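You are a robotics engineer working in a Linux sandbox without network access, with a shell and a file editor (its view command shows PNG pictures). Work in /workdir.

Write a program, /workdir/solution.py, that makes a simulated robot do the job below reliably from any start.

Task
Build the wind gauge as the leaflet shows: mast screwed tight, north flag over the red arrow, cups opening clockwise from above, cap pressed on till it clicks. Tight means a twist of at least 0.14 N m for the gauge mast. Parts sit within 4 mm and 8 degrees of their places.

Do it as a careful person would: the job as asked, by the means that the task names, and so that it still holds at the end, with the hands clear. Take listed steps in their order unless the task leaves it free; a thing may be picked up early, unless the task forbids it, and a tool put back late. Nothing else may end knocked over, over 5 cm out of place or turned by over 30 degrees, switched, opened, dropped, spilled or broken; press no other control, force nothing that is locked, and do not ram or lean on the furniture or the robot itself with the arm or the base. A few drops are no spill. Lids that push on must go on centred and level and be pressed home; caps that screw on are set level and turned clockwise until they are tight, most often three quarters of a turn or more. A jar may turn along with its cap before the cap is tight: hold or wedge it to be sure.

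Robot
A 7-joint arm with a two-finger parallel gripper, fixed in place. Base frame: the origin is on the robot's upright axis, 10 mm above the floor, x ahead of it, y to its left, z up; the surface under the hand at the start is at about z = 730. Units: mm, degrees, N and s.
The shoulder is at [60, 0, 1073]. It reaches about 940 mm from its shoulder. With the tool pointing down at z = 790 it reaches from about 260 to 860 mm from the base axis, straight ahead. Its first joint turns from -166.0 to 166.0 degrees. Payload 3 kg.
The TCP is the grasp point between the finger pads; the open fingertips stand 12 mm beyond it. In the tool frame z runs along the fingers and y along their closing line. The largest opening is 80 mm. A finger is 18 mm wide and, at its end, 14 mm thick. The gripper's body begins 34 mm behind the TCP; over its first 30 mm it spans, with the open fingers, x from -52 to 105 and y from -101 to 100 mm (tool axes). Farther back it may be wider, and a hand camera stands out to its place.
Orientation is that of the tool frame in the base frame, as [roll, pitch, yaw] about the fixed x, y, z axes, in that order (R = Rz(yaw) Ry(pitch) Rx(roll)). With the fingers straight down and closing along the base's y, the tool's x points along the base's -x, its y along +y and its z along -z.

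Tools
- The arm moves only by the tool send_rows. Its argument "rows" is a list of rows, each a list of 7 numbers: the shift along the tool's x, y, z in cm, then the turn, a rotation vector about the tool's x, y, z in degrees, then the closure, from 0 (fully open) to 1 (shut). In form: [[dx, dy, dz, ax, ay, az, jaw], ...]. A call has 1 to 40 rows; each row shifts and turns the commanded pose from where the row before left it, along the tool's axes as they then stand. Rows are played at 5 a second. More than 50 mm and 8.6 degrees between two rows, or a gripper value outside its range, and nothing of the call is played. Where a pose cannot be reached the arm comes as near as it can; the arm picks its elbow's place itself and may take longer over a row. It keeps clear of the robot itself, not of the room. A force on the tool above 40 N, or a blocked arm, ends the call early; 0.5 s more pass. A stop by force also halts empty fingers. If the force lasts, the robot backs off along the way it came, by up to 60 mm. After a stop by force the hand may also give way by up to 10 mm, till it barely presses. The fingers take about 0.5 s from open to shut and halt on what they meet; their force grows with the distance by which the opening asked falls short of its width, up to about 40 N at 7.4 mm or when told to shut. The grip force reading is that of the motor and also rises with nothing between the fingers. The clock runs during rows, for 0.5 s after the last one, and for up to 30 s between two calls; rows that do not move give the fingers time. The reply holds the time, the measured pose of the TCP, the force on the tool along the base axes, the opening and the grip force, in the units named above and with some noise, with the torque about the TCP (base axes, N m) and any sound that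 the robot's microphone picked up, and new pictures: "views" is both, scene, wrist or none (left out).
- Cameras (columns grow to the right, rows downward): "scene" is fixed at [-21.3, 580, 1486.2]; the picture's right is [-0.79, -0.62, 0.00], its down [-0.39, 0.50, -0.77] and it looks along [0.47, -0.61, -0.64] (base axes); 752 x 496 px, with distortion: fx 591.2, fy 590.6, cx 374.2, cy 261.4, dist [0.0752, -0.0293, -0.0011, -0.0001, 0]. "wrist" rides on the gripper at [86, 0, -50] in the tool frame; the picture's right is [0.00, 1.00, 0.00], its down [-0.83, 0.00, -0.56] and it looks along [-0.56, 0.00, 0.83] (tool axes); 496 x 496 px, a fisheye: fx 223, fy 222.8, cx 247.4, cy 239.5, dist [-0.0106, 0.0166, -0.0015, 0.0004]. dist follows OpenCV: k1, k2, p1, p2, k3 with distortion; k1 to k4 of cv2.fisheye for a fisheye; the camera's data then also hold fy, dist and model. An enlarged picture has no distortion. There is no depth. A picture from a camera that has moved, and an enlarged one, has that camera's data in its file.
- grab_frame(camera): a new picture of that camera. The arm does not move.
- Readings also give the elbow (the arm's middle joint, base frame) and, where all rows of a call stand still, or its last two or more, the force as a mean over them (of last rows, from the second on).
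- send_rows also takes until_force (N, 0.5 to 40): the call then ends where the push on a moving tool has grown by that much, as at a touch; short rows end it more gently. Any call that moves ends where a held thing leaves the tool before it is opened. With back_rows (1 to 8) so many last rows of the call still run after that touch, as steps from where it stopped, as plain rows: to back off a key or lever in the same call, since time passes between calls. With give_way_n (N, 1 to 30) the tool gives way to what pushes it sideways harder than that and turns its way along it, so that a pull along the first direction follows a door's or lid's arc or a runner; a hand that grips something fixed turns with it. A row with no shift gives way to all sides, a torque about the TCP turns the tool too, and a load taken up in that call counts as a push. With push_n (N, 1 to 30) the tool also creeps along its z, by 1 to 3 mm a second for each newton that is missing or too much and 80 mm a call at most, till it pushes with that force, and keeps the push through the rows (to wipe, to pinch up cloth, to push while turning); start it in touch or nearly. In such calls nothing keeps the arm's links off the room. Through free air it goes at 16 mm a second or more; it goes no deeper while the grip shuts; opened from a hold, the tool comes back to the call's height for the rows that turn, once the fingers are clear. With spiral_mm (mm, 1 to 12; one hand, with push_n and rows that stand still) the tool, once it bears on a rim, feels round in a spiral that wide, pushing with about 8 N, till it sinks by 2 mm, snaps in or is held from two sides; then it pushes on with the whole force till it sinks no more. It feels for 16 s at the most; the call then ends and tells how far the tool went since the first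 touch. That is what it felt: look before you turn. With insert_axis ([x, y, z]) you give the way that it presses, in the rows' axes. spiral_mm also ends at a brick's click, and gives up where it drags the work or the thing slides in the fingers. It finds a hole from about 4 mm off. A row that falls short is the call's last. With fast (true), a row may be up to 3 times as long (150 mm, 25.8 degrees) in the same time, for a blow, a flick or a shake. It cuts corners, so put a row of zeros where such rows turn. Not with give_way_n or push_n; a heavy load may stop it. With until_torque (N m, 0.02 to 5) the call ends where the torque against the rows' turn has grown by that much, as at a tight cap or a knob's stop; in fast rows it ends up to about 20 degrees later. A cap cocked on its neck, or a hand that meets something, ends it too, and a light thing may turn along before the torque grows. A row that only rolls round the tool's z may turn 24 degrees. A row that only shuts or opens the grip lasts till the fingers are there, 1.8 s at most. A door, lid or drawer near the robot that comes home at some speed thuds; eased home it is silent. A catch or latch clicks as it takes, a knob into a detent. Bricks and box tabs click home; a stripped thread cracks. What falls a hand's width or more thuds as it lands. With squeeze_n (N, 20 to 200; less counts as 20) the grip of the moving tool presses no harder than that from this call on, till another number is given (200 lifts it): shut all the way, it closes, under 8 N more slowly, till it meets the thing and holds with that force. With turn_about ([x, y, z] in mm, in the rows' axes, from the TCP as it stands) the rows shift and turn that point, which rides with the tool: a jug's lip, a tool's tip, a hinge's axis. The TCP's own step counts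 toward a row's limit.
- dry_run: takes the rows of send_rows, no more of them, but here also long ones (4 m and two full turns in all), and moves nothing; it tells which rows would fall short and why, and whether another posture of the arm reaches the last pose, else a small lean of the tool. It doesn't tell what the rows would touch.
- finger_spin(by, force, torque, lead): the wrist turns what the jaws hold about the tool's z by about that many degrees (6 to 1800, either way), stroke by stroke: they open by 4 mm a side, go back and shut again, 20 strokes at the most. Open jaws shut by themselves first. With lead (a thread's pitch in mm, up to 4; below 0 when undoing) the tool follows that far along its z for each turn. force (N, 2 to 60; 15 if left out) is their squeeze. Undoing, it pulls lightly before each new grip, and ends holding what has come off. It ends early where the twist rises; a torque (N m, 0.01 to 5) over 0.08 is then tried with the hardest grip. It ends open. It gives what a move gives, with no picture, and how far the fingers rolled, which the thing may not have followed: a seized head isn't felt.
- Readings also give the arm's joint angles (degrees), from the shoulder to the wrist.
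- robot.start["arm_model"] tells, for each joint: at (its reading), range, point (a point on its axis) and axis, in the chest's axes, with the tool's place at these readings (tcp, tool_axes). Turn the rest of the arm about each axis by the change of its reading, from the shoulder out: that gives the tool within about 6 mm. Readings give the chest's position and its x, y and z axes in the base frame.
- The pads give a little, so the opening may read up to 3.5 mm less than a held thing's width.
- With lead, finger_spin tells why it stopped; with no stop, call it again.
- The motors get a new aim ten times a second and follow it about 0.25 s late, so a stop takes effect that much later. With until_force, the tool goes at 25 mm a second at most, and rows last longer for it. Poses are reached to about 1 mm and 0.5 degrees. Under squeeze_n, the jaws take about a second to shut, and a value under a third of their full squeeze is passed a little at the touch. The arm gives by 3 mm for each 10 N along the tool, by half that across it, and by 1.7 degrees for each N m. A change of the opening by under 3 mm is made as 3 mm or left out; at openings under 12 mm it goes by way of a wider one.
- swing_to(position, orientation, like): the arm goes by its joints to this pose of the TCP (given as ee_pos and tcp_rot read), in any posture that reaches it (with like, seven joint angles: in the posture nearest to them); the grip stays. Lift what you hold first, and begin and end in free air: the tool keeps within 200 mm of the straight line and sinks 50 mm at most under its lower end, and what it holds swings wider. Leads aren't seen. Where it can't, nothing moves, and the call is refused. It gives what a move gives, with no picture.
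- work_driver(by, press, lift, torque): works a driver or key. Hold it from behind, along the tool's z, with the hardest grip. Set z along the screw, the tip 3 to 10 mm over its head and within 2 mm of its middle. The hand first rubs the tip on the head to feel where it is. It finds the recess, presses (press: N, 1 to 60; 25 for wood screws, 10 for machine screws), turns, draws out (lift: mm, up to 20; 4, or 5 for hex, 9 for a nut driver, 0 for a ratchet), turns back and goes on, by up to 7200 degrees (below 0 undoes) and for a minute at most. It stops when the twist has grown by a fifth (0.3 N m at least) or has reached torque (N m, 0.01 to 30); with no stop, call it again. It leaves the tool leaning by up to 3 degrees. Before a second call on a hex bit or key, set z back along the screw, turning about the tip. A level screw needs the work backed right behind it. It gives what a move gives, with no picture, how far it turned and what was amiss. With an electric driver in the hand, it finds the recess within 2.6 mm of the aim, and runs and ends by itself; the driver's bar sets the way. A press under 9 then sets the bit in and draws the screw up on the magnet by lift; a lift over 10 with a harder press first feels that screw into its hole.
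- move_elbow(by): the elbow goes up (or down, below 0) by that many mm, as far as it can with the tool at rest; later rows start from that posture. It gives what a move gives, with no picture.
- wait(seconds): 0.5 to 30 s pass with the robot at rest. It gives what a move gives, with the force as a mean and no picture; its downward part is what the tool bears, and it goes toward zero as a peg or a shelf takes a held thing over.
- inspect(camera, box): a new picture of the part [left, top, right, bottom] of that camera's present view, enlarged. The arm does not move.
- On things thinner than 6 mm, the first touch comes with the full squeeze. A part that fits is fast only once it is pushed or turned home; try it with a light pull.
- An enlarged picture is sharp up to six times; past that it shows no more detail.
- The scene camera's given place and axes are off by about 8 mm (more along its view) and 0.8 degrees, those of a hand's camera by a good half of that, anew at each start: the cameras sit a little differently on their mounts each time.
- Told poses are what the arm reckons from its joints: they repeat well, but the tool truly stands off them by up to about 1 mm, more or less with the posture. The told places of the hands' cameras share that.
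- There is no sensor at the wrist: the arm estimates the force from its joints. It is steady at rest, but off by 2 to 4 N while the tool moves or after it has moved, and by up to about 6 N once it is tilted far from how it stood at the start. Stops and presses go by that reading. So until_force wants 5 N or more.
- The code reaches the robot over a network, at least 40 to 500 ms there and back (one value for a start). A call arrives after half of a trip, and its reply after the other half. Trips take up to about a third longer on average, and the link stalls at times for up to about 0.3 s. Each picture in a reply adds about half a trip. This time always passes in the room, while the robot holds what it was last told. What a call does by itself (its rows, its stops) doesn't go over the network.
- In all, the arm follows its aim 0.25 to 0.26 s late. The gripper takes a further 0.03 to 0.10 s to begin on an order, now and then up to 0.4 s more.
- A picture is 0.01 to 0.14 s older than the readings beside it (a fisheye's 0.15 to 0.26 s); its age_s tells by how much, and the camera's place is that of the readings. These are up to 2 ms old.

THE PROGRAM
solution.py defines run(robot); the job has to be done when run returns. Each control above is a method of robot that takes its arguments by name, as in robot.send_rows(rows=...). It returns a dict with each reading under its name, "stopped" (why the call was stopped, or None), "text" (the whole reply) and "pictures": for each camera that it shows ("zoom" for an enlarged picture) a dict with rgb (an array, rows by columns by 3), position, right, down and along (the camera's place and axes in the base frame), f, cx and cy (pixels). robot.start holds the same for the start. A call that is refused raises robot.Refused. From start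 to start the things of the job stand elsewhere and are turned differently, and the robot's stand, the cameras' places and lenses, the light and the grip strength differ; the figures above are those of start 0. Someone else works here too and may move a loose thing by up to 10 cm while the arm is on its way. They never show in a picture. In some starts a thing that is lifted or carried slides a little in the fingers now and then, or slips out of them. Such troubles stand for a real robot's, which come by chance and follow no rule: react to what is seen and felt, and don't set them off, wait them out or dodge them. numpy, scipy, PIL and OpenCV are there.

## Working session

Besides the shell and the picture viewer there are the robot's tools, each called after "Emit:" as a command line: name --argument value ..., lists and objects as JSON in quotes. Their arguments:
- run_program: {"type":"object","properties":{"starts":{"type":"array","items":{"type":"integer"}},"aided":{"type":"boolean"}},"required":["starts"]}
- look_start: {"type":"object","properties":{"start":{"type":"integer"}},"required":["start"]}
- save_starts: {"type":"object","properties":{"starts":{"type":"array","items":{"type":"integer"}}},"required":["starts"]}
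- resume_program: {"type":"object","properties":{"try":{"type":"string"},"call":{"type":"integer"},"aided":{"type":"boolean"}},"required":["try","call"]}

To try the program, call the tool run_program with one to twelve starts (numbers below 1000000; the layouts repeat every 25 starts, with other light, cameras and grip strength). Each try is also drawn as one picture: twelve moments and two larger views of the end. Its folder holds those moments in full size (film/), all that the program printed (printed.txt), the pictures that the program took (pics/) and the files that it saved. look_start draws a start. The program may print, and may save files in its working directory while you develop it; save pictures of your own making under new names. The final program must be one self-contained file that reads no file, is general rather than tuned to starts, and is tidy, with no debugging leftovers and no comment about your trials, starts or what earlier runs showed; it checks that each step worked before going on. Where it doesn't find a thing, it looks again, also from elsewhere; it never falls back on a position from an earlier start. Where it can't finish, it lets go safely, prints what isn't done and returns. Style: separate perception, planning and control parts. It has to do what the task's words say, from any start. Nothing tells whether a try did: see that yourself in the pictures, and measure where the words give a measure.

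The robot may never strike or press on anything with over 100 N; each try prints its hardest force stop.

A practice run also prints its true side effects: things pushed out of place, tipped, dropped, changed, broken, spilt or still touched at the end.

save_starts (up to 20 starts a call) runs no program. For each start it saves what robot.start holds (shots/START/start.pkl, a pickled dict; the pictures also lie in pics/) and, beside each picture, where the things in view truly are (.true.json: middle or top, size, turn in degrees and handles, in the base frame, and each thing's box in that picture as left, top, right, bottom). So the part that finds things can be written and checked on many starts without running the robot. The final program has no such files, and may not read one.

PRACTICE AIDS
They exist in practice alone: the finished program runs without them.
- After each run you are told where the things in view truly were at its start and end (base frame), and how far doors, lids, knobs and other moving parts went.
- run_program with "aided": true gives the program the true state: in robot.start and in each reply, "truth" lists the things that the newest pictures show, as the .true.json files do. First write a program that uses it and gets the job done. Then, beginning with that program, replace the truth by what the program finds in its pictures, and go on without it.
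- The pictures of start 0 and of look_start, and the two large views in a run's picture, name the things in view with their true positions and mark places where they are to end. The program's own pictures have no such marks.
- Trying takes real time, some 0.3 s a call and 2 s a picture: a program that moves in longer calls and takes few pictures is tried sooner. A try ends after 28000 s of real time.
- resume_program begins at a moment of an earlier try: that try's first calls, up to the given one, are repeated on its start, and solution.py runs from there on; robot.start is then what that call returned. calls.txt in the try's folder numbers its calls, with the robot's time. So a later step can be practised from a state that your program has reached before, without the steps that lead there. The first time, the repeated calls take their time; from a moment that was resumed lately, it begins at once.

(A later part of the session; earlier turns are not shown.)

Emit:
run_program --starts '[25,33,38,39,42,46,49,29,30,31,34,35]'

```text
start 25: the program ran to its end; ended at 3072 s after 1529 calls; force stops 0; side effects: none; picture: runs/026_start25/film.png
truly, at the start (base frame, mm): compass cross middle [588.0, 295.0, 747.0], turned -108.0 degrees; north flag middle [653.0, -422.0, 745.0], turned -90.0 degrees; east flag middle [704.0, -104.0, 750.0], turned -85.0 degrees; south flag middle [537.0, -363.0, 745.0], turned -87.0 degrees; west flag middle [728.0, -368.0, 766.0], turned -110.0 degrees; brass bearing middle [497.0, 101.0, 745.0], turned -166.0 degrees; vane boom middle [395.0, 215.0, 749.0], turned -27.0 degrees; spacer sleeve middle [503.0, -13.0, 769.0], turned -120.0 degrees; three-armed rotor middle [618.0, 81.0, 749.0], turned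 -85.0 degrees; vane tail middle [469.0, -340.0, 772.0], turned -85.0 degrees; vane pointer middle [478.0, -452.0, 768.0], turned -85.0 degrees; wind cup middle [689.0, -247.0, 751.0], turned -176.0 degrees; wind cup middle [520.0, -483.0, 751.0], turned -73.0 degrees; wind cup middle [761.0, -466.0, 755.0], turned -81.0 degrees; gauge mast middle [453.0, -208.0, 822.0], turned -85.0 degrees; mast cap middle [396.0, 73.0, 750.0], turned -127.0 degrees
truly, at the end (base frame, mm): compass cross middle [594.0, -99.0, 797.0], turned -177.0 degrees; north flag middle [597.0, -173.0, 817.0], turned -87.0 degrees; east flag middle [519.0, -102.0, 817.0], turned 3.0 degrees; south flag middle [590.0, -24.0, 817.0], turned 93.0 degrees; west flag middle [669.0, -95.0, 817.0], turned -177.0 degrees; brass bearing middle [594.0, -98.0, 857.0], turned 115.0 degrees; vane boom middle [594.0, -98.0, 871.0], turned -86.0 degrees; spacer sleeve middle [594.0, -99.0, 909.0], turned -22.0 degrees; three-armed rotor middle [588.0, -115.0, 947.0], turned 160.0 degrees; vane tail middle [600.0, -186.0, 894.0], turned -86.0 degrees; vane pointer middle [588.0, -19.0, 890.0], turned 94.0 degrees; wind cup middle [662.0, -85.0, 979.0], turned 11.0 degrees; wind cup middle [571.0, -165.0, 979.0], turned -110.0 degrees; wind cup middle [546.0, -47.0, 979.0], turned 130.0 degrees; gauge mast middle [594.0, -98.0, 886.0], turned -42.0 degrees; mast cap middle [594.0, -98.0, 968.0], turned -79.0 degrees
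The wind gauge is built.

start 33: the program ran to its end; ended at 2712 s after 1424 calls; force stops 0; side effects: none; picture: runs/026_start33/film.png
truly, at the start (base frame, mm): compass cross middle [166.0, 715.0, 748.0], turned 154.0 degrees; north flag middle [678.0, 234.0, 747.0], turned -176.0 degrees; east flag middle [544.0, 497.0, 768.0], turned 88.0 degrees; south flag middle [616.0, 280.0, 747.0], turned 50.0 degrees; west flag middle [704.0, 108.0, 745.0], turned 46.0 degrees; brass bearing middle [306.0, 347.0, 746.0], turned 23.0 degrees; vane boom middle [68.0, 621.0, 750.0], turned 136.0 degrees; spacer sleeve middle [514.0, 591.0, 761.0], turned 119.0 degrees; three-armed rotor middle [340.0, 604.0, 750.0], turned -45.0 degrees; vane tail middle [499.0, 187.0, 773.0], turned -45.0 degrees; vane pointer middle [579.0, 107.0, 770.0], turned -45.0 degrees; wind cup middle [575.0, 325.0, 752.0], turned -44.0 degrees; wind cup middle [722.0, 45.0, 743.0], turned -99.0 degrees; wind cup middle [724.0, 177.0, 752.0], turned -175.0 degrees; gauge mast middle [402.0, 277.0, 824.0], turned -45.0 degrees; mast cap middle [242.0, 442.0, 751.0], turned 30.0 degrees
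truly, at the end (base frame, mm): compass cross middle [435.0, 451.0, 798.0], turned 42.0 degrees; north flag middle [485.0, 395.0, 819.0], turned 132.0 degrees; east flag middle [379.0, 401.0, 819.0], turned -138.0 degrees; south flag middle [385.0, 507.0, 819.0], turned -48.0 degrees; west flag middle [491.0, 501.0, 819.0], turned 42.0 degrees; brass bearing middle [435.0, 450.0, 858.0], turned 1.0 degrees; vane boom middle [435.0, 451.0, 872.0], turned 133.0 degrees; spacer sleeve middle [436.0, 450.0, 910.0], turned 118.0 degrees; three-armed rotor middle [448.0, 462.0, 948.0], turned -47.0 degrees; vane tail middle [495.0, 386.0, 895.0], turned -47.0 degrees; vane pointer middle [381.0, 509.0, 892.0], turned 133.0 degrees; wind cup middle [485.0, 501.0, 980.0], turned 43.0 degrees; wind cup middle [369.0, 471.0, 980.0], turned 163.0 degrees; wind cup middle [454.0, 383.0, 980.0], turned -77.0 degrees; gauge mast middle [435.0, 451.0, 888.0], turned -78.0 degrees; mast cap middle [435.0, 451.0, 970.0], turned 15.0 degrees
The wind gauge is built.

start 38: the program ran to its end; ended at 4442 s after 2496 calls; force stops 0; side effects: none; picture: runs/026_start38/film.png
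truly, at the start (base frame, mm): compass cross middle [129.0, 672.0, 753.0], turned 140.0 degrees; north flag middle [827.0, 284.0, 745.0], turned 120.0 degrees; east flag middle [269.0, 393.0, 751.0], turned 13.0 degrees; south flag middle [744.0, 257.0, 751.0], turned -145.0 degrees; west flag middle [594.0, 42.0, 751.0], turned 171.0 degrees; brass bearing middle [378.0, 215.0, 751.0], turned 141.0 degrees; vane boom middle [41.0, 570.0, 755.0], turned 147.0 degrees; spacer sleeve middle [436.0, 561.0, 775.0], turned -146.0 degrees; three-armed rotor middle [312.0, 584.0, 755.0], turned -43.0 degrees; vane tail middle [489.0, 173.0, 777.0], turned -43.0 degrees; vane pointer middle [571.0, 97.0, 774.0], turned -43.0 degrees; wind cup middle [498.0, 223.0, 757.0], turned 73.0 degrees; wind cup middle [655.0, 78.0, 757.0], turned -33.0 degrees; wind cup middle [621.0, 164.0, 757.0], turned -44.0 degrees; gauge mast middle [388.0, 260.0, 828.0], turned -43.0 degrees; mast cap middle [287.0, 329.0, 756.0], turned 31.0 degrees
truly, at the end (base frame, mm): compass cross middle [415.0, 442.0, 803.0], turned 136.0 degrees; north flag middle [469.0, 390.0, 823.0], turned -42.0 degrees; east flag middle [363.0, 388.0, 823.0], turned 45.0 degrees; south flag middle [362.0, 494.0, 823.0], turned -45.0 degrees; west flag middle [467.0, 496.0, 823.0], turned -134.0 degrees; vane boom middle [415.0, 442.0, 877.0], turned 133.0 degrees; spacer sleeve middle [415.0, 441.0, 915.0], turned 86.0 degrees; three-armed rotor middle [426.0, 455.0, 953.0], turned -36.0 degrees; vane tail middle [474.0, 377.0, 899.0], turned -47.0 degrees; vane pointer middle [391.0, 462.0, 908.0], turned 124.0 degrees; wind cup middle [346.0, 447.0, 985.0], turned 174.0 degrees; wind cup middle [456.0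, 499.0, 985.0], turned 54.0 degrees; wind cup middle [445.0, 378.0, 985.0], turned -66.0 degrees; gauge mast middle [415.0, 442.0, 892.0], turned -21.0 degrees; mast cap middle [415.0, 442.0, 974.0], turned 127.0 degrees; checked dish towel middle [300.0, 941.0, 757.0], its own corners [[404.0, 846.0, 738.0], [295.0, 881.0, 738.0], [265.0, 1040.0, 738.0], [356.0, 995.0, 739.0]], 20% lying open
Not done: vane pointer.

start 39: the program ran to its end; ended at 2559 s after 1412 calls; force stops 0; side effects: none; picture: runs/026_start39/film.png
truly, at the start (base frame, mm): compass cross middle [184.0, 661.0, 755.0], turned 29.0 degrees; north flag middle [834.0, 104.0, 752.0], turned 101.0 degrees; east flag middle [720.0, 451.0, 744.0], turned -42.0 degrees; south flag middle [728.0, 281.0, 753.0], turned -152.0 degrees; west flag middle [799.0, 256.0, 753.0], turned 35.0 degrees; brass bearing middle [458.0, 199.0, 753.0], turned -87.0 degrees; vane boom middle [148.0, 463.0, 757.0], turned -61.0 degrees; spacer sleeve middle [479.0, 309.0, 777.0], turned 129.0 degrees; three-armed rotor middle [396.0, 549.0, 757.0], turned -38.0 degrees; vane tail middle [603.0, 153.0, 780.0], turned -38.0 degrees; vane pointer middle [690.0, 83.0, 776.0], turned -38.0 degrees; wind cup middle [694.0, 355.0, 759.0], turned -108.0 degrees; wind cup middle [811.0, 283.0, 763.0], turned 62.0 degrees; wind cup middle [911.0, 261.0, 765.0], turned 1.0 degrees; gauge mast middle [495.0, 232.0, 830.0], turned -38.0 degrees; mast cap middle [310.0, 338.0, 758.0], turned -86.0 degrees
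truly, at the end (base frame, mm): compass cross middle [511.0, 411.0, 805.0], turned -39.0 degrees; north flag middle [569.0, 363.0, 825.0], turned -40.0 degrees; east flag middle [464.0, 354.0, 825.0], turned -129.0 degrees; south flag middle [454.0, 459.0, 825.0], turned -39.0 degrees; west flag middle [559.0, 469.0, 825.0], turned -129.0 degrees; brass bearing middle [512.0, 412.0, 865.0], turned -89.0 degrees; vane boom middle [511.0, 412.0, 879.0], turned 142.0 degrees; spacer sleeve middle [511.0, 412.0, 917.0], turned -89.0 degrees; three-armed rotor middle [518.0, 396.0, 955.0], turned -157.0 degrees; vane tail middle [580.0, 358.0, 901.0], turned -38.0 degrees; vane pointer middle [447.0, 460.0, 898.0], turned 144.0 degrees; wind cup middle [551.0, 469.0, 987.0], turned 53.0 degrees; wind cup middle [539.0, 348.0, 987.0], turned -67.0 degrees; wind cup middle [442.0, 419.0, 987.0], turned 173.0 degrees; gauge mast middle [511.0, 411.0, 894.0], turned 122.0 degrees; mast cap middle [511.0, 411.0, 976.0], turned -79.0 degrees
The wind gauge is built.

start 42: the program ran to its end; ended at 2442 s after 1449 calls; force stops 0; side effects: none; picture: runs/026_start42/film.png
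truly, at the start (base frame, mm): compass cross middle [317.0, 766.0, 752.0], turned 4.0 degrees; north flag middle [669.0, 177.0, 750.0], turned 95.0 degrees; east flag middle [751.0, 559.0, 743.0], turned -48.0 degrees; south flag middle [779.0, 239.0, 750.0], turned 102.0 degrees; west flag middle [717.0, 296.0, 750.0], turned 34.0 degrees; brass bearing middle [447.0, 420.0, 750.0], turned 38.0 degrees; vane boom middle [176.0, 644.0, 754.0], turned 167.0 degrees; spacer sleeve middle [416.0, 540.0, 774.0], turned 43.0 degrees; three-armed rotor middle [459.0, 670.0, 754.0], turned -41.0 degrees; vane tail middle [645.0, 264.0, 776.0], turned -41.0 degrees; vane pointer middle [729.0, 190.0, 773.0], turned -41.0 degrees; wind cup middle [643.0, 336.0, 756.0], turned 171.0 degrees; wind cup middle [808.0, 181.0, 756.0], turned 21.0 degrees; wind cup middle [874.0, 289.0, 756.0], turned 51.0 degrees; gauge mast middle [542.0, 348.0, 827.0], turned -41.0 degrees; mast cap middle [469.0, 351.0, 755.0], turned -129.0 degrees
truly, at the end (base frame, mm): compass cross middle [567.0, 527.0, 802.0], turned 138.0 degrees; north flag middle [622.0, 476.0, 822.0], turned -43.0 degrees; east flag middle [517.0, 471.0, 822.0], turned -132.0 degrees; south flag middle [511.0, 577.0, 822.0], turned 138.0 degrees; west flag middle [617.0, 582.0, 822.0], turned -132.0 degrees; brass bearing middle [567.0, 527.0, 862.0], turned 25.0 degrees; vane boom middle [566.0, 527.0, 876.0], turned 139.0 degrees; spacer sleeve middle [567.0, 527.0, 914.0], turned -170.0 degrees; three-armed rotor middle [574.0, 512.0, 952.0], turned -153.0 degrees; vane tail middle [632.0, 469.0, 898.0], turned -41.0 degrees; vane pointer middle [506.0, 579.0, 895.0], turned 139.0 degrees; wind cup middle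 [497.0, 529.0, 984.0], turned 177.0 degrees; wind cup middle [603.0, 587.0, 984.0], turned 57.0 degrees; wind cup middle [601.0, 466.0, 984.0], turned -64.0 degrees; gauge mast middle [567.0, 526.0, 891.0], turned -53.0 degrees; mast cap middle [567.0, 526.0, 973.0], turned -114.0 degrees
The wind gauge is built.

start 46: the program ran to its end; ended at 2471 s after 1498 calls; force stops 1, the hardest at 112 N; side effects: none; picture: runs/026_start46/film.png
truly, at the start (base frame, mm): compass cross middle [251.0, 700.0, 757.0], turned 109.0 degrees; north flag middle [699.0, 246.0, 755.0], turned 53.0 degrees; east flag middle [537.0, 467.0, 760.0], turned 130.0 degrees; south flag middle [479.0, 54.0, 755.0], turned 30.0 degrees; west flag middle [539.0, 3.0, 755.0], turned -44.0 degrees; brass bearing middle [342.0, 295.0, 755.0], turned -166.0 degrees; vane boom middle [153.0, 548.0, 759.0], turned -52.0 degrees; spacer sleeve middle [294.0, 428.0, 779.0], turned -140.0 degrees; three-armed rotor middle [380.0, 556.0, 759.0], turned -52.0 degrees; vane tail middle [491.0, 123.0, 781.0], turned -52.0 degrees; vane pointer middle [561.0, 35.0, 778.0], turned -52.0 degrees; wind cup middle [637.0, 315.0, 764.0], turned 40.0 degrees; wind cup middle [587.0, 78.0, 761.0], turned -71.0 degrees; wind cup middle [706.0, -10.0, 752.0], turned -43.0 degrees; gauge mast middle [404.0, 224.0, 832.0], turned -52.0 degrees; mast cap middle [239.0, 486.0, 760.0], turned 93.0 degrees
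truly, at the end (base frame, mm): compass cross middle [459.0, 395.0, 807.0], turned 127.0 degrees; north flag middle [505.0, 336.0, 827.0], turned 125.0 degrees; east flag middle [399.0, 350.0, 827.0], turned 37.0 degrees; south flag middle [414.0, 455.0, 827.0], turned 127.0 degrees; west flag middle [519.0, 441.0, 827.0], turned 37.0 degrees; brass bearing middle [460.0, 395.0, 867.0], turned 92.0 degrees; vane boom middle [459.0, 396.0, 881.0], turned -53.0 degrees; spacer sleeve middle [460.0, 395.0, 919.0], turned 61.0 degrees; three-armed rotor middle [444.0, 401.0, 957.0], turned 70.0 degrees; vane tail middle [512.0, 325.0, 903.0], turned -53.0 degrees; vane pointer middle [411.0, 460.0, 900.0], turned 127.0 degrees; wind cup middle [393.0, 419.0, 989.0], turned 160.0 degrees; wind cup middle [472.0, 327.0, 989.0], turned -81.0 degrees; wind cup middle [513.0, 441.0, 989.0], turned 40.0 degrees; gauge mast middle [460.0, 395.0, 896.0], turned -54.0 degrees; mast cap middle [460.0, 395.0, 978.0], turned -172.0 degrees
The wind gauge is built.

start 49: the program ran to its end; ended at 2272 s after 1275 calls; force stops 0; side effects: none; picture: runs/026_start49/film.png
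truly, at the start (base frame, mm): compass cross middle [235.0, 659.0, 749.0], turned -61.0 degrees; north flag middle [656.0, -40.0, 747.0], turned -47.0 degrees; east flag middle [582.0, 250.0, 747.0], turned 74.0 degrees; south flag middle [531.0, 54.0, 747.0], turned 35.0 degrees; west flag middle [830.0, 95.0, 747.0], turned -97.0 degrees; brass bearing middle [343.0, 461.0, 747.0], turned 47.0 degrees; vane boom middle [128.0, 547.0, 751.0], turned 141.0 degrees; spacer sleeve middle [562.0, 296.0, 771.0], turned -72.0 degrees; three-armed rotor middle [418.0, 522.0, 751.0], turned -48.0 degrees; vane tail middle [557.0, 98.0, 773.0], turned -48.0 degrees; vane pointer middle [632.0, 15.0, 770.0], turned -48.0 degrees; wind cup middle [409.0, 252.0, 753.0], turned 115.0 degrees; wind cup middle [832.0, 201.0, 767.0], turned -38.0 degrees; wind cup middle [702.0, 143.0, 753.0], turned -134.0 degrees; gauge mast middle [464.0, 193.0, 824.0], turned -48.0 degrees; mast cap middle [295.0, 365.0, 752.0], turned 96.0 degrees
truly, at the end (base frame, mm): compass cross middle [508.0, 370.0, 799.0], turned -50.0 degrees; north flag middle [556.0, 313.0, 819.0], turned -50.0 degrees; east flag middle [450.0, 322.0, 819.0], turned 40.0 degrees; south flag middle [460.0, 428.0, 819.0], turned 130.0 degrees; west flag middle [565.0, 418.0, 819.0], turned 39.0 degrees; brass bearing middle [508.0, 370.0, 859.0], turned -56.0 degrees; vane boom middle [508.0, 370.0, 873.0], turned 131.0 degrees; spacer sleeve middle [508.0, 370.0, 911.0], turned 93.0 degrees; three-armed rotor middle [491.0, 375.0, 949.0], turned 72.0 degrees; vane tail middle [566.0, 304.0, 895.0], turned -49.0 degrees; vane pointer middle [455.0, 430.0, 892.0], turned 131.0 degrees; wind cup middle [559.0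, 418.0, 981.0], turned 42.0 degrees; wind cup middle [441.0, 390.0, 981.0], turned 162.0 degrees; wind cup middle [524.0, 302.0, 981.0], turned -78.0 degrees; gauge mast middle [507.0, 370.0, 888.0], turned -2.0 degrees; mast cap middle [507.0, 370.0, 970.0], turned 73.0 degrees
The wind gauge is built.

start 29: the program ran to its end; ended at 2004 s after 1210 calls; force stops 0; side effects: none; picture: runs/026_start29/film.png
truly, at the start (base frame, mm): compass cross middle [642.0, 480.0, 756.0], turned -146.0 degrees; north flag middle [621.0, -353.0, 754.0], turned -169.0 degrees; east flag middle [720.0, 24.0, 754.0], turned -7.0 degrees; south flag middle [431.0, -253.0, 754.0], turned 163.0 degrees; west flag middle [509.0, -220.0, 754.0], turned 107.0 degrees; brass bearing middle [457.0, 81.0, 754.0], turned 4.0 degrees; vane boom middle [477.0, 348.0, 758.0], turned -90.0 degrees; spacer sleeve middle [530.0, 20.0, 778.0], turned 179.0 degrees; three-armed rotor middle [659.0, 213.0, 758.0], turned -90.0 degrees; vane tail middle [478.0, -195.0, 781.0], turned -90.0 degrees; vane pointer middle [479.0, -307.0, 777.0], turned -90.0 degrees; wind cup middle [628.0, -155.0, 760.0], turned -94.0 degrees; wind cup middle [707.0, -214.0, 760.0], turned -145.0 degrees; wind cup middle [504.0, -385.0, 760.0], turned 149.0 degrees; gauge mast middle [473.0, -62.0, 831.0], turned -90.0 degrees; mast cap middle [434.0, 35.0, 759.0], turned 141.0 degrees
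truly, at the end (base frame, mm): compass cross middle [623.0, 38.0, 806.0], turned -91.0 degrees; north flag middle [622.0, -37.0, 826.0], turned -91.0 degrees; east flag middle [548.0, 39.0, 826.0], turned -1.0 degrees; south flag middle [624.0, 113.0, 826.0], turned -91.0 degrees; west flag middle [698.0, 36.0, 826.0], turned -1.0 degrees; brass bearing middle [623.0, 37.0, 866.0], turned -70.0 degrees; vane boom middle [623.0, 38.0, 880.0], turned -90.0 degrees; spacer sleeve middle [623.0, 38.0, 918.0], turned -47.0 degrees; three-armed rotor middle [640.0, 38.0, 956.0], turned -90.0 degrees; vane tail middle [623.0, -50.0, 903.0], turned -90.0 degrees; vane pointer middle [623.0, 118.0, 899.0], turned 90.0 degrees; wind cup middle [589.0, -24.0, 988.0], turned -120.0 degrees; wind cup middle [693.0, 40.0, 988.0], turned 0.0 degrees; wind cup middle [585.0, 97.0, 988.0], turned 120.0 degrees; gauge mast middle [623.0, 38.0, 895.0], turned 170.0 degrees; mast cap middle [623.0, 38.0, 977.0], turned 142.0 degrees
The wind gauge is built.

start 30: the program ran to its end; ended at 2335 s after 1283 calls; force stops 0; side effects: none; picture: runs/026_start30/film.png
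truly, at the start (base frame, mm): compass cross middle [179.0, 659.0, 749.0], turned 158.0 degrees; north flag middle [778.0, 72.0, 748.0], turned 87.0 degrees; east flag middle [414.0, 286.0, 748.0], turned 119.0 degrees; south flag middle [671.0, 120.0, 748.0], turned -23.0 degrees; west flag middle [767.0, 241.0, 748.0], turned -7.0 degrees; brass bearing middle [242.0, 392.0, 747.0], turned -45.0 degrees; vane boom middle [73.0, 526.0, 751.0], turned -58.0 degrees; spacer sleeve middle [362.0, 340.0, 771.0], turned 154.0 degrees; three-armed rotor middle [385.0, 533.0, 751.0], turned -42.0 degrees; vane tail middle [569.0, 126.0, 774.0], turned -42.0 degrees; vane pointer middle [653.0, 51.0, 771.0], turned -42.0 degrees; wind cup middle [671.0, 366.0, 762.0], turned 58.0 degrees; wind cup middle [707.0, -16.0, 753.0], turned 160.0 degrees; wind cup middle [842.0, 195.0, 756.0], turned 12.0 degrees; gauge mast middle [466.0, 210.0, 825.0], turned -42.0 degrees; mast cap middle [341.0, 302.0, 752.0], turned 22.0 degrees
truly, at the end (base frame, mm): compass cross middle [491.0, 390.0, 799.0], turned -132.0 degrees; north flag middle [546.0, 340.0, 820.0], turned -42.0 degrees; east flag middle [441.0, 335.0, 820.0], turned 48.0 degrees; south flag middle [435.0, 441.0, 820.0], turned 138.0 degrees; west flag middle [542.0, 446.0, 820.0], turned 48.0 degrees; brass bearing middle [491.0, 390.0, 859.0], turned 24.0 degrees; vane boom middle [491.0, 390.0, 873.0], turned 138.0 degrees; spacer sleeve middle [491.0, 390.0, 911.0], turned -97.0 degrees; three-armed rotor middle [498.0, 375.0, 949.0], turned -156.0 degrees; vane tail middle [556.0, 332.0, 896.0], turned -42.0 degrees; vane pointer middle [431.0, 444.0, 893.0], turned 138.0 degrees; wind cup middle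 [421.0, 397.0, 982.0], turned 172.0 degrees; wind cup middle [532.0, 448.0, 982.0], turned 54.0 degrees; wind cup middle [520.0, 327.0, 982.0], turned -67.0 degrees; gauge mast middle [491.0, 390.0, 889.0], turned 64.0 degrees; mast cap middle [491.0, 390.0, 971.0], turned 14.0 degrees
The wind gauge is built.

start 31: the program ran to its end; ended at 2175 s after 1308 calls; force stops 0; side effects: none; picture: runs/026_start31/film.png
truly, at the start (base frame, mm): compass cross middle [209.0, 737.0, 749.0], turned -170.0 degrees; north flag middle [769.0, 94.0, 747.0], turned 47.0 degrees; east flag middle [633.0, 436.0, 748.0], turned -9.0 degrees; south flag middle [563.0, 126.0, 748.0], turned -92.0 degrees; west flag middle [625.0, 63.0, 748.0], turned -3.0 degrees; brass bearing middle [357.0, 360.0, 747.0], turned -45.0 degrees; vane boom middle [185.0, 559.0, 751.0], turned -45.0 degrees; spacer sleeve middle [525.0, 638.0, 762.0], turned 101.0 degrees; three-armed rotor middle [399.0, 588.0, 751.0], turned -143.0 degrees; vane tail middle [572.0, 178.0, 774.0], turned -45.0 degrees; vane pointer middle [651.0, 99.0, 771.0], turned -45.0 degrees; wind cup middle [658.0, 335.0, 753.0], turned 149.0 degrees; wind cup middle [740.0, 214.0, 753.0], turned -153.0 degrees; wind cup middle [717.0, 62.0, 753.0], turned -8.0 degrees; gauge mast middle [474.0, 268.0, 824.0], turned -45.0 degrees; mast cap middle [308.0, 406.0, 752.0], turned 58.0 degrees
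truly, at the end (base frame, mm): compass cross middle [509.0, 445.0, 799.0], turned 44.0 degrees; north flag middle [561.0, 391.0, 820.0], turned 134.0 degrees; east flag middle [455.0, 393.0, 820.0], turned 44.0 degrees; south flag middle [457.0, 499.0, 820.0], turned -46.0 degrees; west flag middle [563.0, 496.0, 820.0], turned 44.0 degrees; brass bearing middle [509.0, 445.0, 859.0], turned -141.0 degrees; vane boom middle [509.0, 445.0, 873.0], turned -44.0 degrees; spacer sleeve middle [509.0, 444.0, 911.0], turned -92.0 degrees; three-armed rotor middle [492.0, 448.0, 949.0], turned 78.0 degrees; vane tail middle [572.0, 384.0, 896.0], turned -44.0 degrees; vane pointer middle [452.0, 501.0, 893.0], turned 136.0 degrees; wind cup middle [440.0, 459.0, 981.0], turned 167.0 degrees; wind cup middle [533.0, 379.0, 982.0], turned -72.0 degrees; wind cup middle [555.0, 497.0, 981.0], turned 48.0 degrees; gauge mast middle [509.0, 445.0, 888.0], turned 84.0 degrees; mast cap middle [509.0, 445.0, 971.0], turned 45.0 degrees
The wind gauge is built.

start 34: the program ran to its end; ended at 3583 s after 2214 calls; force stops 0; side effects: none; picture: runs/026_start34/film.png
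truly, at the start (base frame, mm): compass cross middle [596.0, 378.0, 752.0], turned -147.0 degrees; north flag middle [720.0, -279.0, 751.0], turned 3.0 degrees; east flag middle [626.0, -156.0, 751.0], turned 133.0 degrees; south flag middle [766.0, -313.0, 751.0], turned -167.0 degrees; west flag middle [587.0, -482.0, 750.0], turned 30.0 degrees; brass bearing middle [440.0, -5.0, 750.0], turned 6.0 degrees; vane boom middle [413.0, 301.0, 754.0], turned 59.0 degrees; spacer sleeve middle [536.0, 91.0, 774.0], turned 164.0 degrees; three-armed rotor middle [657.0, 152.0, 754.0], turned -179.0 degrees; vane tail middle [521.0, -294.0, 777.0], turned -84.0 degrees; vane pointer middle [533.0, -405.0, 774.0], turned -84.0 degrees; wind cup middle [645.0, -250.0, 756.0], turned 63.0 degrees; wind cup middle [638.0, -509.0, 752.0], turned 81.0 degrees; wind cup middle [477.0, -432.0, 756.0], turned -104.0 degrees; gauge mast middle [502.0, -162.0, 827.0], turned -84.0 degrees; mast cap middle [465.0, -77.0, 755.0], turned -80.0 degrees
truly, at the end (base frame, mm): compass cross middle [641.0, -48.0, 802.0], turned -86.0 degrees; north flag middle [647.0, -124.0, 823.0], turned -87.0 degrees; east flag middle [566.0, -54.0, 823.0], turned 4.0 degrees; south flag middle [636.0, 26.0, 823.0], turned -86.0 degrees; west flag middle [716.0, -43.0, 823.0], turned 4.0 degrees; brass bearing middle [641.0, -48.0, 862.0], turned -38.0 degrees; vane boom middle [641.0, -48.0, 876.0], turned -86.0 degrees; spacer sleeve middle [641.0, -49.0, 914.0], turned 20.0 degrees; three-armed rotor middle [635.0, -65.0, 952.0], turned 159.0 degrees; vane tail middle [648.0, -136.0, 899.0], turned -86.0 degrees; vane pointer middle [636.0, 32.0, 896.0], turned 94.0 degrees; wind cup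 middle [617.0, -114.0, 984.0], turned -114.0 degrees; wind cup middle [596.0, 5.0, 984.0], turned 129.0 degrees; wind cup middle [710.0, -36.0, 984.0], turned 10.0 degrees; gauge mast middle [641.0, -48.0, 891.0], turned 162.0 degrees; mast cap middle [475.0, 345.0, 755.0], turned -163.0 degrees
Not done: mast cap.

start 35: the program ran to its end; ended at 2002 s after 1232 calls; force stops 0; side effects: none; picture: runs/026_start35/film.png
truly, at the start (base frame, mm): compass cross middle [184.0, 679.0, 762.0], turned 167.0 degrees; north flag middle [694.0, -1.0, 760.0], turned -139.0 degrees; east flag middle [469.0, 169.0, 760.0], turned 156.0 degrees; south flag middle [643.0, 35.0, 760.0], turned 144.0 degrees; west flag middle [567.0, 60.0, 760.0], turned -162.0 degrees; brass bearing middle [342.0, 178.0, 760.0], turned -12.0 degrees; vane boom middle [83.0, 496.0, 764.0], turned -99.0 degrees; spacer sleeve middle [312.0, 317.0, 784.0], turned -142.0 degrees; three-armed rotor middle [369.0, 501.0, 764.0], turned -48.0 degrees; vane tail middle [503.0, 75.0, 786.0], turned -48.0 degrees; vane pointer middle [578.0, -9.0, 783.0], turned -48.0 degrees; wind cup middle [592.0, 225.0, 766.0], turned -117.0 degrees; wind cup middle [591.0, -105.0, 765.0], turned 20.0 degrees; wind cup middle [563.0, 121.0, 766.0], turned 169.0 degrees; gauge mast middle [411.0, 171.0, 837.0], turned -48.0 degrees; mast cap middle [301.0, 238.0, 765.0], turned -76.0 degrees
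truly, at the end (base frame, mm): compass cross middle [458.0, 345.0, 812.0], turned -139.0 degrees; north flag middle [506.0, 288.0, 832.0], turned -47.0 degrees; east flag middle [400.0, 296.0, 832.0], turned 40.0 degrees; south flag middle [409.0, 402.0, 832.0], turned -49.0 degrees; west flag middle [515.0, 394.0, 832.0], turned 40.0 degrees; brass bearing middle [458.0, 345.0, 872.0], turned 57.0 degrees; vane boom middle [457.0, 345.0, 886.0], turned 131.0 degrees; spacer sleeve middle [457.0, 345.0, 924.0], turned 47.0 degrees; three-armed rotor middle [441.0, 350.0, 962.0], turned 73.0 degrees; vane tail middle [515.0, 279.0, 908.0], turned -49.0 degrees; vane pointer middle [405.0, 406.0, 905.0], turned 131.0 degrees; wind cup middle [475.0, 277.0, 994.0], turned -77.0 degrees; wind cup middle [508.0, 394.0, 994.0], turned 42.0 degrees; wind cup middle [390.0, 362.0, 994.0], turned 163.0 degrees; gauge mast middle [457.0, 345.0, 901.0], turned -59.0 degrees; mast cap middle [457.0, 345.0, 983.0], turned -9.0 degrees
The wind gauge is built.
```

```bash
cd /workdir; cat dev/ev.sh dev/lg.sh dev/io.sh; grep -n -i "force on\|above 40\|stopped" runs/026_start46/io.txt | grep -v "grown\|touch" | cut -c1-300 | head; dev/ev.sh 026_start46 | cut -c1-150 | tail -70
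```

```text
#!/bin/bash
# ev.sh RUN [first last] : events, one line
awk -v a=${2:-0} -v b=${3:-99999} '$1>=a && $1<=b' /workdir/runs/$1/log.txt | grep -E "${P:-PRINT|SOUND|PLAN|REFUSED|False}" | cut -d' ' -f1,3- | sed 's/ tcp.*//; s/PRINT Setback: /!! /; s/PLAN //; s/REFUSED.*/REFUSED/; s/compass //; s/vane //g; s/wind //; s/three-armed //; s/gauge //; s/spacer //; s/brass //' | cut -c1-90 | awk '{k=$0; sub(/^[0-9]+ /,"",k); if(k!=p) print; p=k}' | tr '\n' ';'; echo
#!/bin/bash
# lg.sh run [first last]: short log
awk -v a=${2:-0} -v b=${3:-99999} '$1>=a && $1<=b' /workdir/runs/$1/log.txt | sed -E 's/stopped in row [0-9]+: the force on the tool changed.*/STOP/; s/ \/ torque.*chest axes: \[\[[^/]*\]\]//' | cut -d' ' -f1,3- | cut -c1-160
#!/bin/bash
# io.sh run first last
sed -n "$2,$3p" /workdir/runs/$1/io.txt | sed -E 's# / chest position: \[[^]]*\]##; s# / chest axes: \[\[[^/]*\]\]##; s# / elbow: \[[^]]*\]##; s# / joints allow[^/]*##; s# / torque: \[[^]]*\]##; s#joint angles#q#; s#; the commanded pose.*##'
57:57 send_rows {'rows': (1, '[0 0 0 0 0 0]'), 'squeeze_n': 20.0} -> t: 118.9 / ee_pos: [702.7, 249.8, 774.5] / tcp_rot: [179.5, -3.2, -135.1] / force: [-0.1, 0.9, 5.9] / mean force: [-0.49, -2.94, 13.25] / torque: [0.13, -0.03, 0.04] / opening: 0.0 / gripper_force: 17.4 / joint angles: [20.7, 49.6,
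79:79 send_rows {'rows': (9, '[7.2 0.2 18.9 0 0 0]'), 'until_force': 6} -> t: 158.2 / ee_pos: [228.0, 569.9, 773.6] / tcp_rot: [180.0, 20.3, -122.0] / force: [-0.5, -0.5, 1.5] / torque: [-0.18, -0.12, 0.09] / opening: 8.9 / gripper_force: 21.8 / joint angles: [84.1, 36.0, -11.4, 127.1, -13.2, -2.0, 
114:114 send_rows {'rows': (17, '[-11.5 -0.3 11.2 0 0 0]'), 'until_force': 7} -> t: 211.4 / ee_pos: [534.0, 242.1, 778.9] / tcp_rot: [179.5, -46.6, -140.9] / force: [0.0, -1.7, 1.8] / torque: [0.19, 0.0, -0.08] / opening: 19.5 / gripper_force: 21.6 / joint angles: [29.8, 50.8, -0.3, 86.1, -6.2, 89.4
121:121 send_rows {'rows': (4, '[-3.1 -0 2.9 0 0 0]'), 'until_force': 10} -> t: 221.6 / ee_pos: [533.7, 243.2, 766.6] / tcp_rot: [179.5, -46.6, -140.8] / force: [3.5, 0.8, -0.1] / torque: [0.17, 0.08, -0.24] / opening: 19.5 / gripper_force: 22.3 / joint angles: [29.8, 52.3, -0.2, 85.5, -6.3, 88.5, -
155:155 send_rows {'rows': (11, '[-0 -0.3 9.8 0 0 0]'), 'until_force': 7} -> t: 273.2 / ee_pos: [459.8, 395.3, 824.2] / tcp_rot: [-179.7, 0.3, -6.2] / force: [0.5, 0.0, 0.6] / torque: [0.05, 0.06, 0.14] / opening: 41.6 / gripper_force: 21.6 / joint angles: [44.0, 25.6, 0.6, 124.5, 0.3, 30.0, -129.5]
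161:161 send_rows {'rows': (11, '[-0.3 0.2 10.3 0 0 0]'), 'until_force': 7} -> t: 280.1 / ee_pos: [460.1, 395.3, 824.3] / tcp_rot: [-179.8, 0.3, -6.2] / force: [-1.2, 0.0, 1.7] / torque: [-0.06, -0.03, 0.03] / opening: 41.6 / gripper_force: 21.9 / joint angles: [43.6, 25.6, 0.9, 124.4, 0.0, 30.0, -1
167:167 send_rows {'rows': (12, '[0.5 -0 10.2 0 0 0]'), 'until_force': 7} -> t: 287.1 / ee_pos: [460.0, 396.2, 825.0] / tcp_rot: [-179.8, 0.3, -6.2] / force: [0.0, 0.0, 1.2] / torque: [0.1, -0.08, -0.03] / opening: 41.6 / gripper_force: 22.1 / joint angles: [43.4, 25.5, 1.2, 124.3, -0.3, 30.2, -129.
173:173 send_rows {'rows': (10, '[0.2 0.2 9.7 0 0 0]'), 'until_force': 7} -> t: 293.8 / ee_pos: [461.4, 393.8, 825.5] / tcp_rot: [-179.7, 0.3, -6.2] / force: [1.0, 0.5, 0.7] / torque: [-0.14, -0.02, 0.0] / opening: 41.6 / gripper_force: 21.7 / joint angles: [42.8, 25.4, 1.5, 124.4, -0.5, 30.1, -129.
181:181 send_rows {'rows': (6, '[0 0 6.3 0 0 0]'), 'until_force': 10} -> t: 304.5 / ee_pos: [458.8, 395.1, 812.1] / tcp_rot: [-179.8, 0.1, -6.2] / force: [1.5, 0.1, 1.2] / torque: [0.05, 0.1, 0.05] / opening: 41.6 / gripper_force: 22.2 / joint angles: [42.8, 27.1, 1.8, 124.4, -1.3, 28.5, -128.2] / e
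254:254 finger_spin {'by': 420, 'force': 60, 'lead': 1.25, 'torque': 0.085} -> t: 525.6 / ee_pos: [459.3, 395.3, 963.6] / tcp_rot: [180.0, 0.4, -60.0] / force: [-1.4, 0.1, 0.2] / mean force: [-1.4, 0.07, 0.18] / torque: [-0.05, -0.22, -0.07] / opening: 14.6 / gripper_force: 0.2 / joint angles: [19.0
49 north flag -> park R c4.0 +3>+3;58 !! the jaws missed the north flag.;65 north flag -> park R c5.7 -19>-19;88 east flag -> holder h2 c2.6 -25>+47;1
```

```bash
cd /workdir && dev/ev.sh 026_start46; grep -o "^[0-9]* .*stopped[^/]*" runs/026_start46/io.txt | sed -E 's/^([0-9]+ [a-z_]+).*(stopped)/\1 \2/' | grep -v "force on the tool changed" | cut -c1-250; ls runs/026_start46; grep -n "112" runs/026_start46/calls.txt | cut -c1-200 | head -5
```

```text
49 north flag -> park R c4.0 +3>+3;58 !! the jaws missed the north flag.;65 north flag -> park R c5.7 -19>-19;88 east flag -> holder h2 c2.6 -25>+47;130 cross -> base h1 c1.1 +0>+0;202 mast -> base h4 c1.3 -5>-4;310 south flag -> park h0 c8.4 -10>-10;319 !! the south flag has not come up with the hand.;329 south flag -> park h0 c8.3 -5>-5;354 south flag -> cross h0 c5.5 -20>+80;397 south flag -> holder h1 c0.8 -5>-5;444 north flag -> cross h0 c3.3 +45>-54;492 west flag -> cross h0 c2.5 -20>+80;562 east flag -> cross h0 c1.4 +0>+37;618 south flag -> cross h1 c1.0 +0>+0;668 bearing -> mast h10 c3.3 +40>+39;720 boom -> mast h1 c2.7 -10>-10;735 !! the boom has not come up with the hand.;745 boom -> mast h0 c2.8 +55>+55;816 pointer -> boom h0 c1.0 +0>-1;868 tail -> boom h0 c0.7 +0>+5;920 sleeve -> mast h5 c1.2 +0>+0;972 rotor -> mast h1 c1.4 +0>+0;1022 cup -> park h3 c3.8 -20>-19;1034 !! the hand met something on its way out.;1043 cup -> park h3 c3.6 -15>-19;1068 cup -> rotor h9 c1.4 +15>-79;1122 cup -> rotor h6 c1.2 -5>+82;1183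 cup -> rotor h8 c1.7 +10>-80;1236 mast cap -> mast h4 c1.3 +5>+5;1289 SOUND ['heard: snap'];1377 FINAL pointer False [8.6 1.5 0.5];1498 PRINT The is built.;
57 send_rows stopped in row 1: the force on the tool passed its limit at 112 N (the readings are from after the stop); the commanded pose is now the measured one
254 finger_spin stopped: the twist at the wrist rose to the torque asked for
256 finger_spin stopped: the twist at the wrist rose to the torque asked for
319 send_rows stopped in row 7: the held thing left the tool; the commanded pose is now the measured one
735 send_rows stopped in row 7: the held thing left the tool; the commanded pose is now the measured one
1034 send_rows stopped in row 4: the held thing left the tool; the commanded pose is now the measured one
calls.txt
film
film.png
io.txt
log.txt
ov
pics
printed.txt
solution.py
52:52 112.2 s send_rows
112:112 208.1 s send_rows
617:617 1120.5 s wait
618:618 1120.6 s inspect
619:619 1123.9 s swing_to
```

```bash
cd /workdir && dev/io.sh 026_start46 52 59 | cut -c1-420; dev/lg.sh 026_start46 20 87; ls runs/026_start46/ov | head -50 | tr '\n' ' '; cat dev/hooks.py | head -80
```

```text
52 send_rows {'rows': (10, '[-3.5 -0.4 47.5 -0.2 -0.1 -0.2]'), 'until_force': 9} -> t: 112.2 / ee_pos: [699.3, 246.4, 794.8] / tcp_rot: [-179.9, -4.1, -136.1] / force: [-0.3, 0.7, 1.9] / opening: 65.0 / gripper_force: 0.0 / q: [21.3, 46.8, 0.1, 89.7, -2.4, 47.2, -20.9]
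53 wait {'seconds': 0.5} -> t: 113.3 / ee_pos: [699.3, 246.4, 795.0] / tcp_rot: [-179.9, -4.1, -136.1] / force: [-0.3, 0.6, 1.9] / mean force: [-0.34, 0.63, 1.91] / opening: 65.0 / gripper_force: 0.1 / q: [21.3, 46.8, 0.1, 89.8, -2.4, 47.2, -20.9]
54 inspect {'camera': 'wrist', 'box': '[151 192 343 383]'} -> 2.04 times; it has an f, cx and cy of its own
55 send_rows {'rows': (6, '[-3.5 1.5 25.8 -0.1 -0.1 -0.5]'), 'until_force': 9} -> t: 115.4 / ee_pos: [699.8, 248.9, 768.6] / tcp_rot: [179.7, -4.0, -135.2] / force: [0.2, -0.9, 0.9] / opening: 65.0 / gripper_force: 0.2 / q: [21.0, 50.1, 0.5, 88.2, -2.4, 45.5, -21.7]
56 send_rows {'rows': (6, '[-0.1 -0.1 7.1 0 0 0]'), 'until_force': 6} -> t: 117.2 / ee_pos: [699.9, 248.7, 763.0] / tcp_rot: [179.9, -3.9, -135.3] / force: [-1.0, -1.0, 3.0] / opening: 64.9 / gripper_force: 0.1 / q: [21.1, 50.7, 0.4, 88.1, -2.5, 44.9, -21.5]
57 send_rows {'rows': (1, '[0 0 0 0 0 0]'), 'squeeze_n': 20.0} -> t: 118.9 / ee_pos: [702.7, 249.8, 774.5] / tcp_rot: [179.5, -3.2, -135.1] / force: [-0.1, 0.9, 5.9] / mean force: [-0.49, -2.94, 13.25] / opening: 0.0 / gripper_force: 17.4 / q: [20.7, 49.6, 0.9, 88.2, -2.2, 45.4, -22.1]/ stops so far: 1, the hardest at 112 N / stopped in row 1: the force on the tool passed its limit at 112 N (the readings are from aft
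58 send_rows {'rows': (1, '[0 0 0 0 0 0]'), 'squeeze_n': 200.0} -> t: 120.5 / ee_pos: [702.4, 249.7, 774.5] / tcp_rot: [179.5, -3.3, -135.1] / force: [0.2, -0.2, 0.4] / mean force: [0.09, -0.15, 0.51] / opening: 65.5 / gripper_force: 0.1 / q: [20.7, 49.5, 0.9, 88.3, -2.2, 45.4, -22.1]/ stops so far: 1, the hardest at 112 N
59 send_rows {'rows': (6, '[3.7 0.6 -63.9 0 0 0]')} -> t: 122.4 / ee_pos: [701.2, 248.5, 836.0] / tcp_rot: [179.5, -3.3, -135.6] / force: [0.8, 0.0, -1.1] / opening: 65.5 / gripper_force: 0.0 / q: [20.5, 42.6, 1.1, 90.4, -2.1, 50.3, -21.7]/ stops so far: 1, the hardest at 112 N
22 #2 leaflet
37 stock compass cross 0.90 [251 699 751 0 0 19]
37 stock vane boom 0.95 [154 547 750 -0 0 129]
37 stock three-armed rotor 0.84 [367 544 750 -0 -0 39]
37 stock gauge mast 0.87 [405 222 752 -0 0 -41]
37 stock vane tail 0.71 [477 139 765 -0 3 -51]
37 stock vane pointer 0.71 [552 45 765 1 -1 -51]
37 stock wind cup 0.76 [653 294 762 -69 -37 21]
37 stock wind cup 0.67 [612 85 761 78 -54 -54]
37 stock wind cup 0.63 [688 -32 751 -85 36 -36]
37 stock north flag 0.83 [710 238 758 52 -105 -88]
37 stock east flag 0.59 [527 458 758 44 93 102]
37 stock south flag 0.75 [473 64 758 97 27 23]
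37 stock west flag 0.78 [548 11 759 94 -38 -32]
37 stock spacer sleeve 0.79 [295 426 751 -0 -0 -23]
37 stock mast cap 0.92 [239 484 751 0 -0 6]
37 stock brass bearing 0.90 [342 293 750 0 0 1]
37 #3 stock
43 #4 examine east flag 0.73
49 #5 examine north flag 0.63
49 PLAN north flag -> park R c4.0 +3>+3 tcp[-1.2 10.2 12.5]
54 #6 hover north flag 0.69 [-1.9 0.2 1.2 0 0.4 -0.1]
57 shut 0.00 55.14 [-2.4 -1.4 -10.7 -0.5 -0.8 -0.5]
58 PRINT Setback: the jaws missed the north flag.
65 #7 examine north flag 0.84
65 PLAN north flag -> park R c5.7 -19>-19 tcp[-1 15 12.5]
70 #8 hover north flag 0.78 [0.1 0.2 1.8 0 0 0]
73 shut 10.00 56.14 [0.5 0.2 -0.3 -0.5 -0.2 -0.6]
001.pkl 001_0.jpg 001_1.jpg 001_2.jpg 001_3.jpg 001_4.jpg 002.pkl 002_0.jpg 003.pkl 003_0.jpg 003_1.jpg 003_2.jpg 003_3.jpg 003_4.jpg 004.pkl 004_0.jpg 004_1.jpg 005.pkl 005_0.jpg 005_1.jpg 006.pkl 006_0.jpg 007.pkl 007_0.jpg 007_1.jpg 008.pkl 008_0.jpg 009.pkl 009_0.jpg 009_1.jpg 010.pkl 010_0.jpg 010_1.jpg 011.pkl 011_0.jpg 012.pkl 012_0.jpg 013.pkl 013_0.jpg 014.pkl 014_0.jpg 015.pkl 015_0.jpg 016.pkl 016_0.jpg 017.pkl 017_0.jpg 017_1.jpg 018.pkl 018_0.jpg 

import os, pickle, time, builtins
np.set_printoptions(suppress=True, precision=2, linewidth=200)
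_T0 = time.time(); _N = [0, 0]
def _fmt(a):
    if isinstance(a, np.ndarray) and a.shape == (4, 4): a = to_vector(a).round()
    if isinstance(a, np.ndarray): return '[' + ' '.join('%g' % round(float(x), 1) for x in a.ravel()) + ']'
    return '%.2f' % a if isinstance(a, float) else str(a)
def log(*a):
    open('log.txt', 'a').write('%d %d ' % (_N[1], time.time() - _T0) + ' '.join(map(_fmt, a)).replace('\n', ' / ') + '\n')
def print(*a):
    log('PRINT', *a)
    if not str(a[0]).startswith('Setback'): builtins.print(*a)
def _draw(view, items, text):
    im = view.rgb.copy()
    for shape, T in items:
        i = visible_edges(shape, T, view)
        for p in view.project(apply(T, shape.edge[i])): cv2.circle(im, tuple((p * 8).round().astype(int).tolist()), 6, (0, 255, 255), -1, cv2.LINE_AA, 3)
    cv2.putText(im, text, (3, 22), 0, .7, (0, 0, 0), 4); cv2.putText(im, text, (3, 22), 0, .7, (255, 255, 0), 2)
    return im
def _shape_id(shape):
    for k in KINDS + [BASE, LEAFLET, HOLDER]:
        if k.shape is shape: return k.name
    for j, (s, _) in enumerate(FITTINGS):
        if s is shape: return j
    return ('hand', round(shape.solids[0].corners[:, 1].min() * 2))
def _save(name, views, items, extra):
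    os.makedirs('ov', exist_ok=True); _N[0] += 1
    log('#%d' % _N[0], name, *extra)
    views = [v for v in views if v]
    for j, v in enumerate(views):
        cv2.imwrite('ov/%03d_%d.jpg' % (_N[0], j), _draw(v, items, '%d %s' % (_N[0], name))[..., ::-1])
    pickle.dump(dict(name=name, items=[(_shape_id(s), T) for s, T in items], views=[dict(call=_CALL[id(v.rgb)], f=v.f, centre=v.centre, told=v.told, camera=v.camera, blockers=[(_shape_id(s), T) for s, T in v.blockers]) for v in views]), open('ov/%03d.pkl' % _N[0], 'wb'))
def show(name, views, shape, T, *extra):
    _save(name, views, [] if T is None else [(shape, T)], extra)
def show_all(name, views, world):
    _save(name, views, [(p.kind.shape, p.pose) for p in world.parts if p.pose is not None], ())
def dump(world, planner):
    os.makedirs('ov', exist_ok=True)
    pickle.dump(dict(tray=world.tray, base=world.base.pose, leaflet=world.leaflet, parts=[(p.pose, p.mounted) for p in world.parts], kin=planner.kinematics.__dict__, shunned=planner.shunned), open('ov/w%04d.pkl' % _N[1], 'wb'))
def describe(t):
    if t is None: return None
    part = t.part; a = part.pose @ t.grip.tool; b = t.goal.pose @ t.grip.tool
    return '%s -> %s %s c%.1f %+d>%+d' % (part.kind.name, t.goal.seat.carrier.kind.name if t.goal.seat else 'park', 'R' if t.grip.hold.is_rough else 'h%d' % [h is t.grip.hold for h in part.kind.holds].index(True), t.cost, angle_between(a[:3, 2], -UP) * np.sign(a[2, 0]), angle_between(b[:3, 2], -UP) * np.sign(b[2, 0])) + ' tcp' + _fmt(t.grip.tool[:3, 3])
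_CALL = {}
class Logged:
    def __init__(s, robot): s._r = robot; s.start = robot.start; s.Refused = robot.Refused
    def __getattr__(s, name):
        def call(**k):
            try: r = getattr(s._r, name)(**k)
            except s._r.Refused as e:
                log('REFUSED', name, e, np.array(k.get('like', []))); raise
            _N[1] += 1
            if 'zoom' in r.get('pictures', {}): _CALL[id(r['pictures']['zoom']['rgb'])] = _N[1]
            kk = {a: (len(b), _fmt(np.sum(b, 0)[:6] * [10, 10, 10, 1, 1, 1])) if a == 'rows' else _fmt(np.array(b)) if isinstance(b, list) else b for a, b in k.items()}
            open('io.txt', 'a').write('%d %s %s -> %s\n' % (_N[1], name, kk, r['text'].replace('\n', ' / ')))
            if 'sound' in r['text'].lower() or 'heard' in r['text'].lower(): log('SOUND', [l for l in r['text'].split('\n') if 'sound' in l.lower() or 'heard' in l.lower()])
            return r
        return call
```

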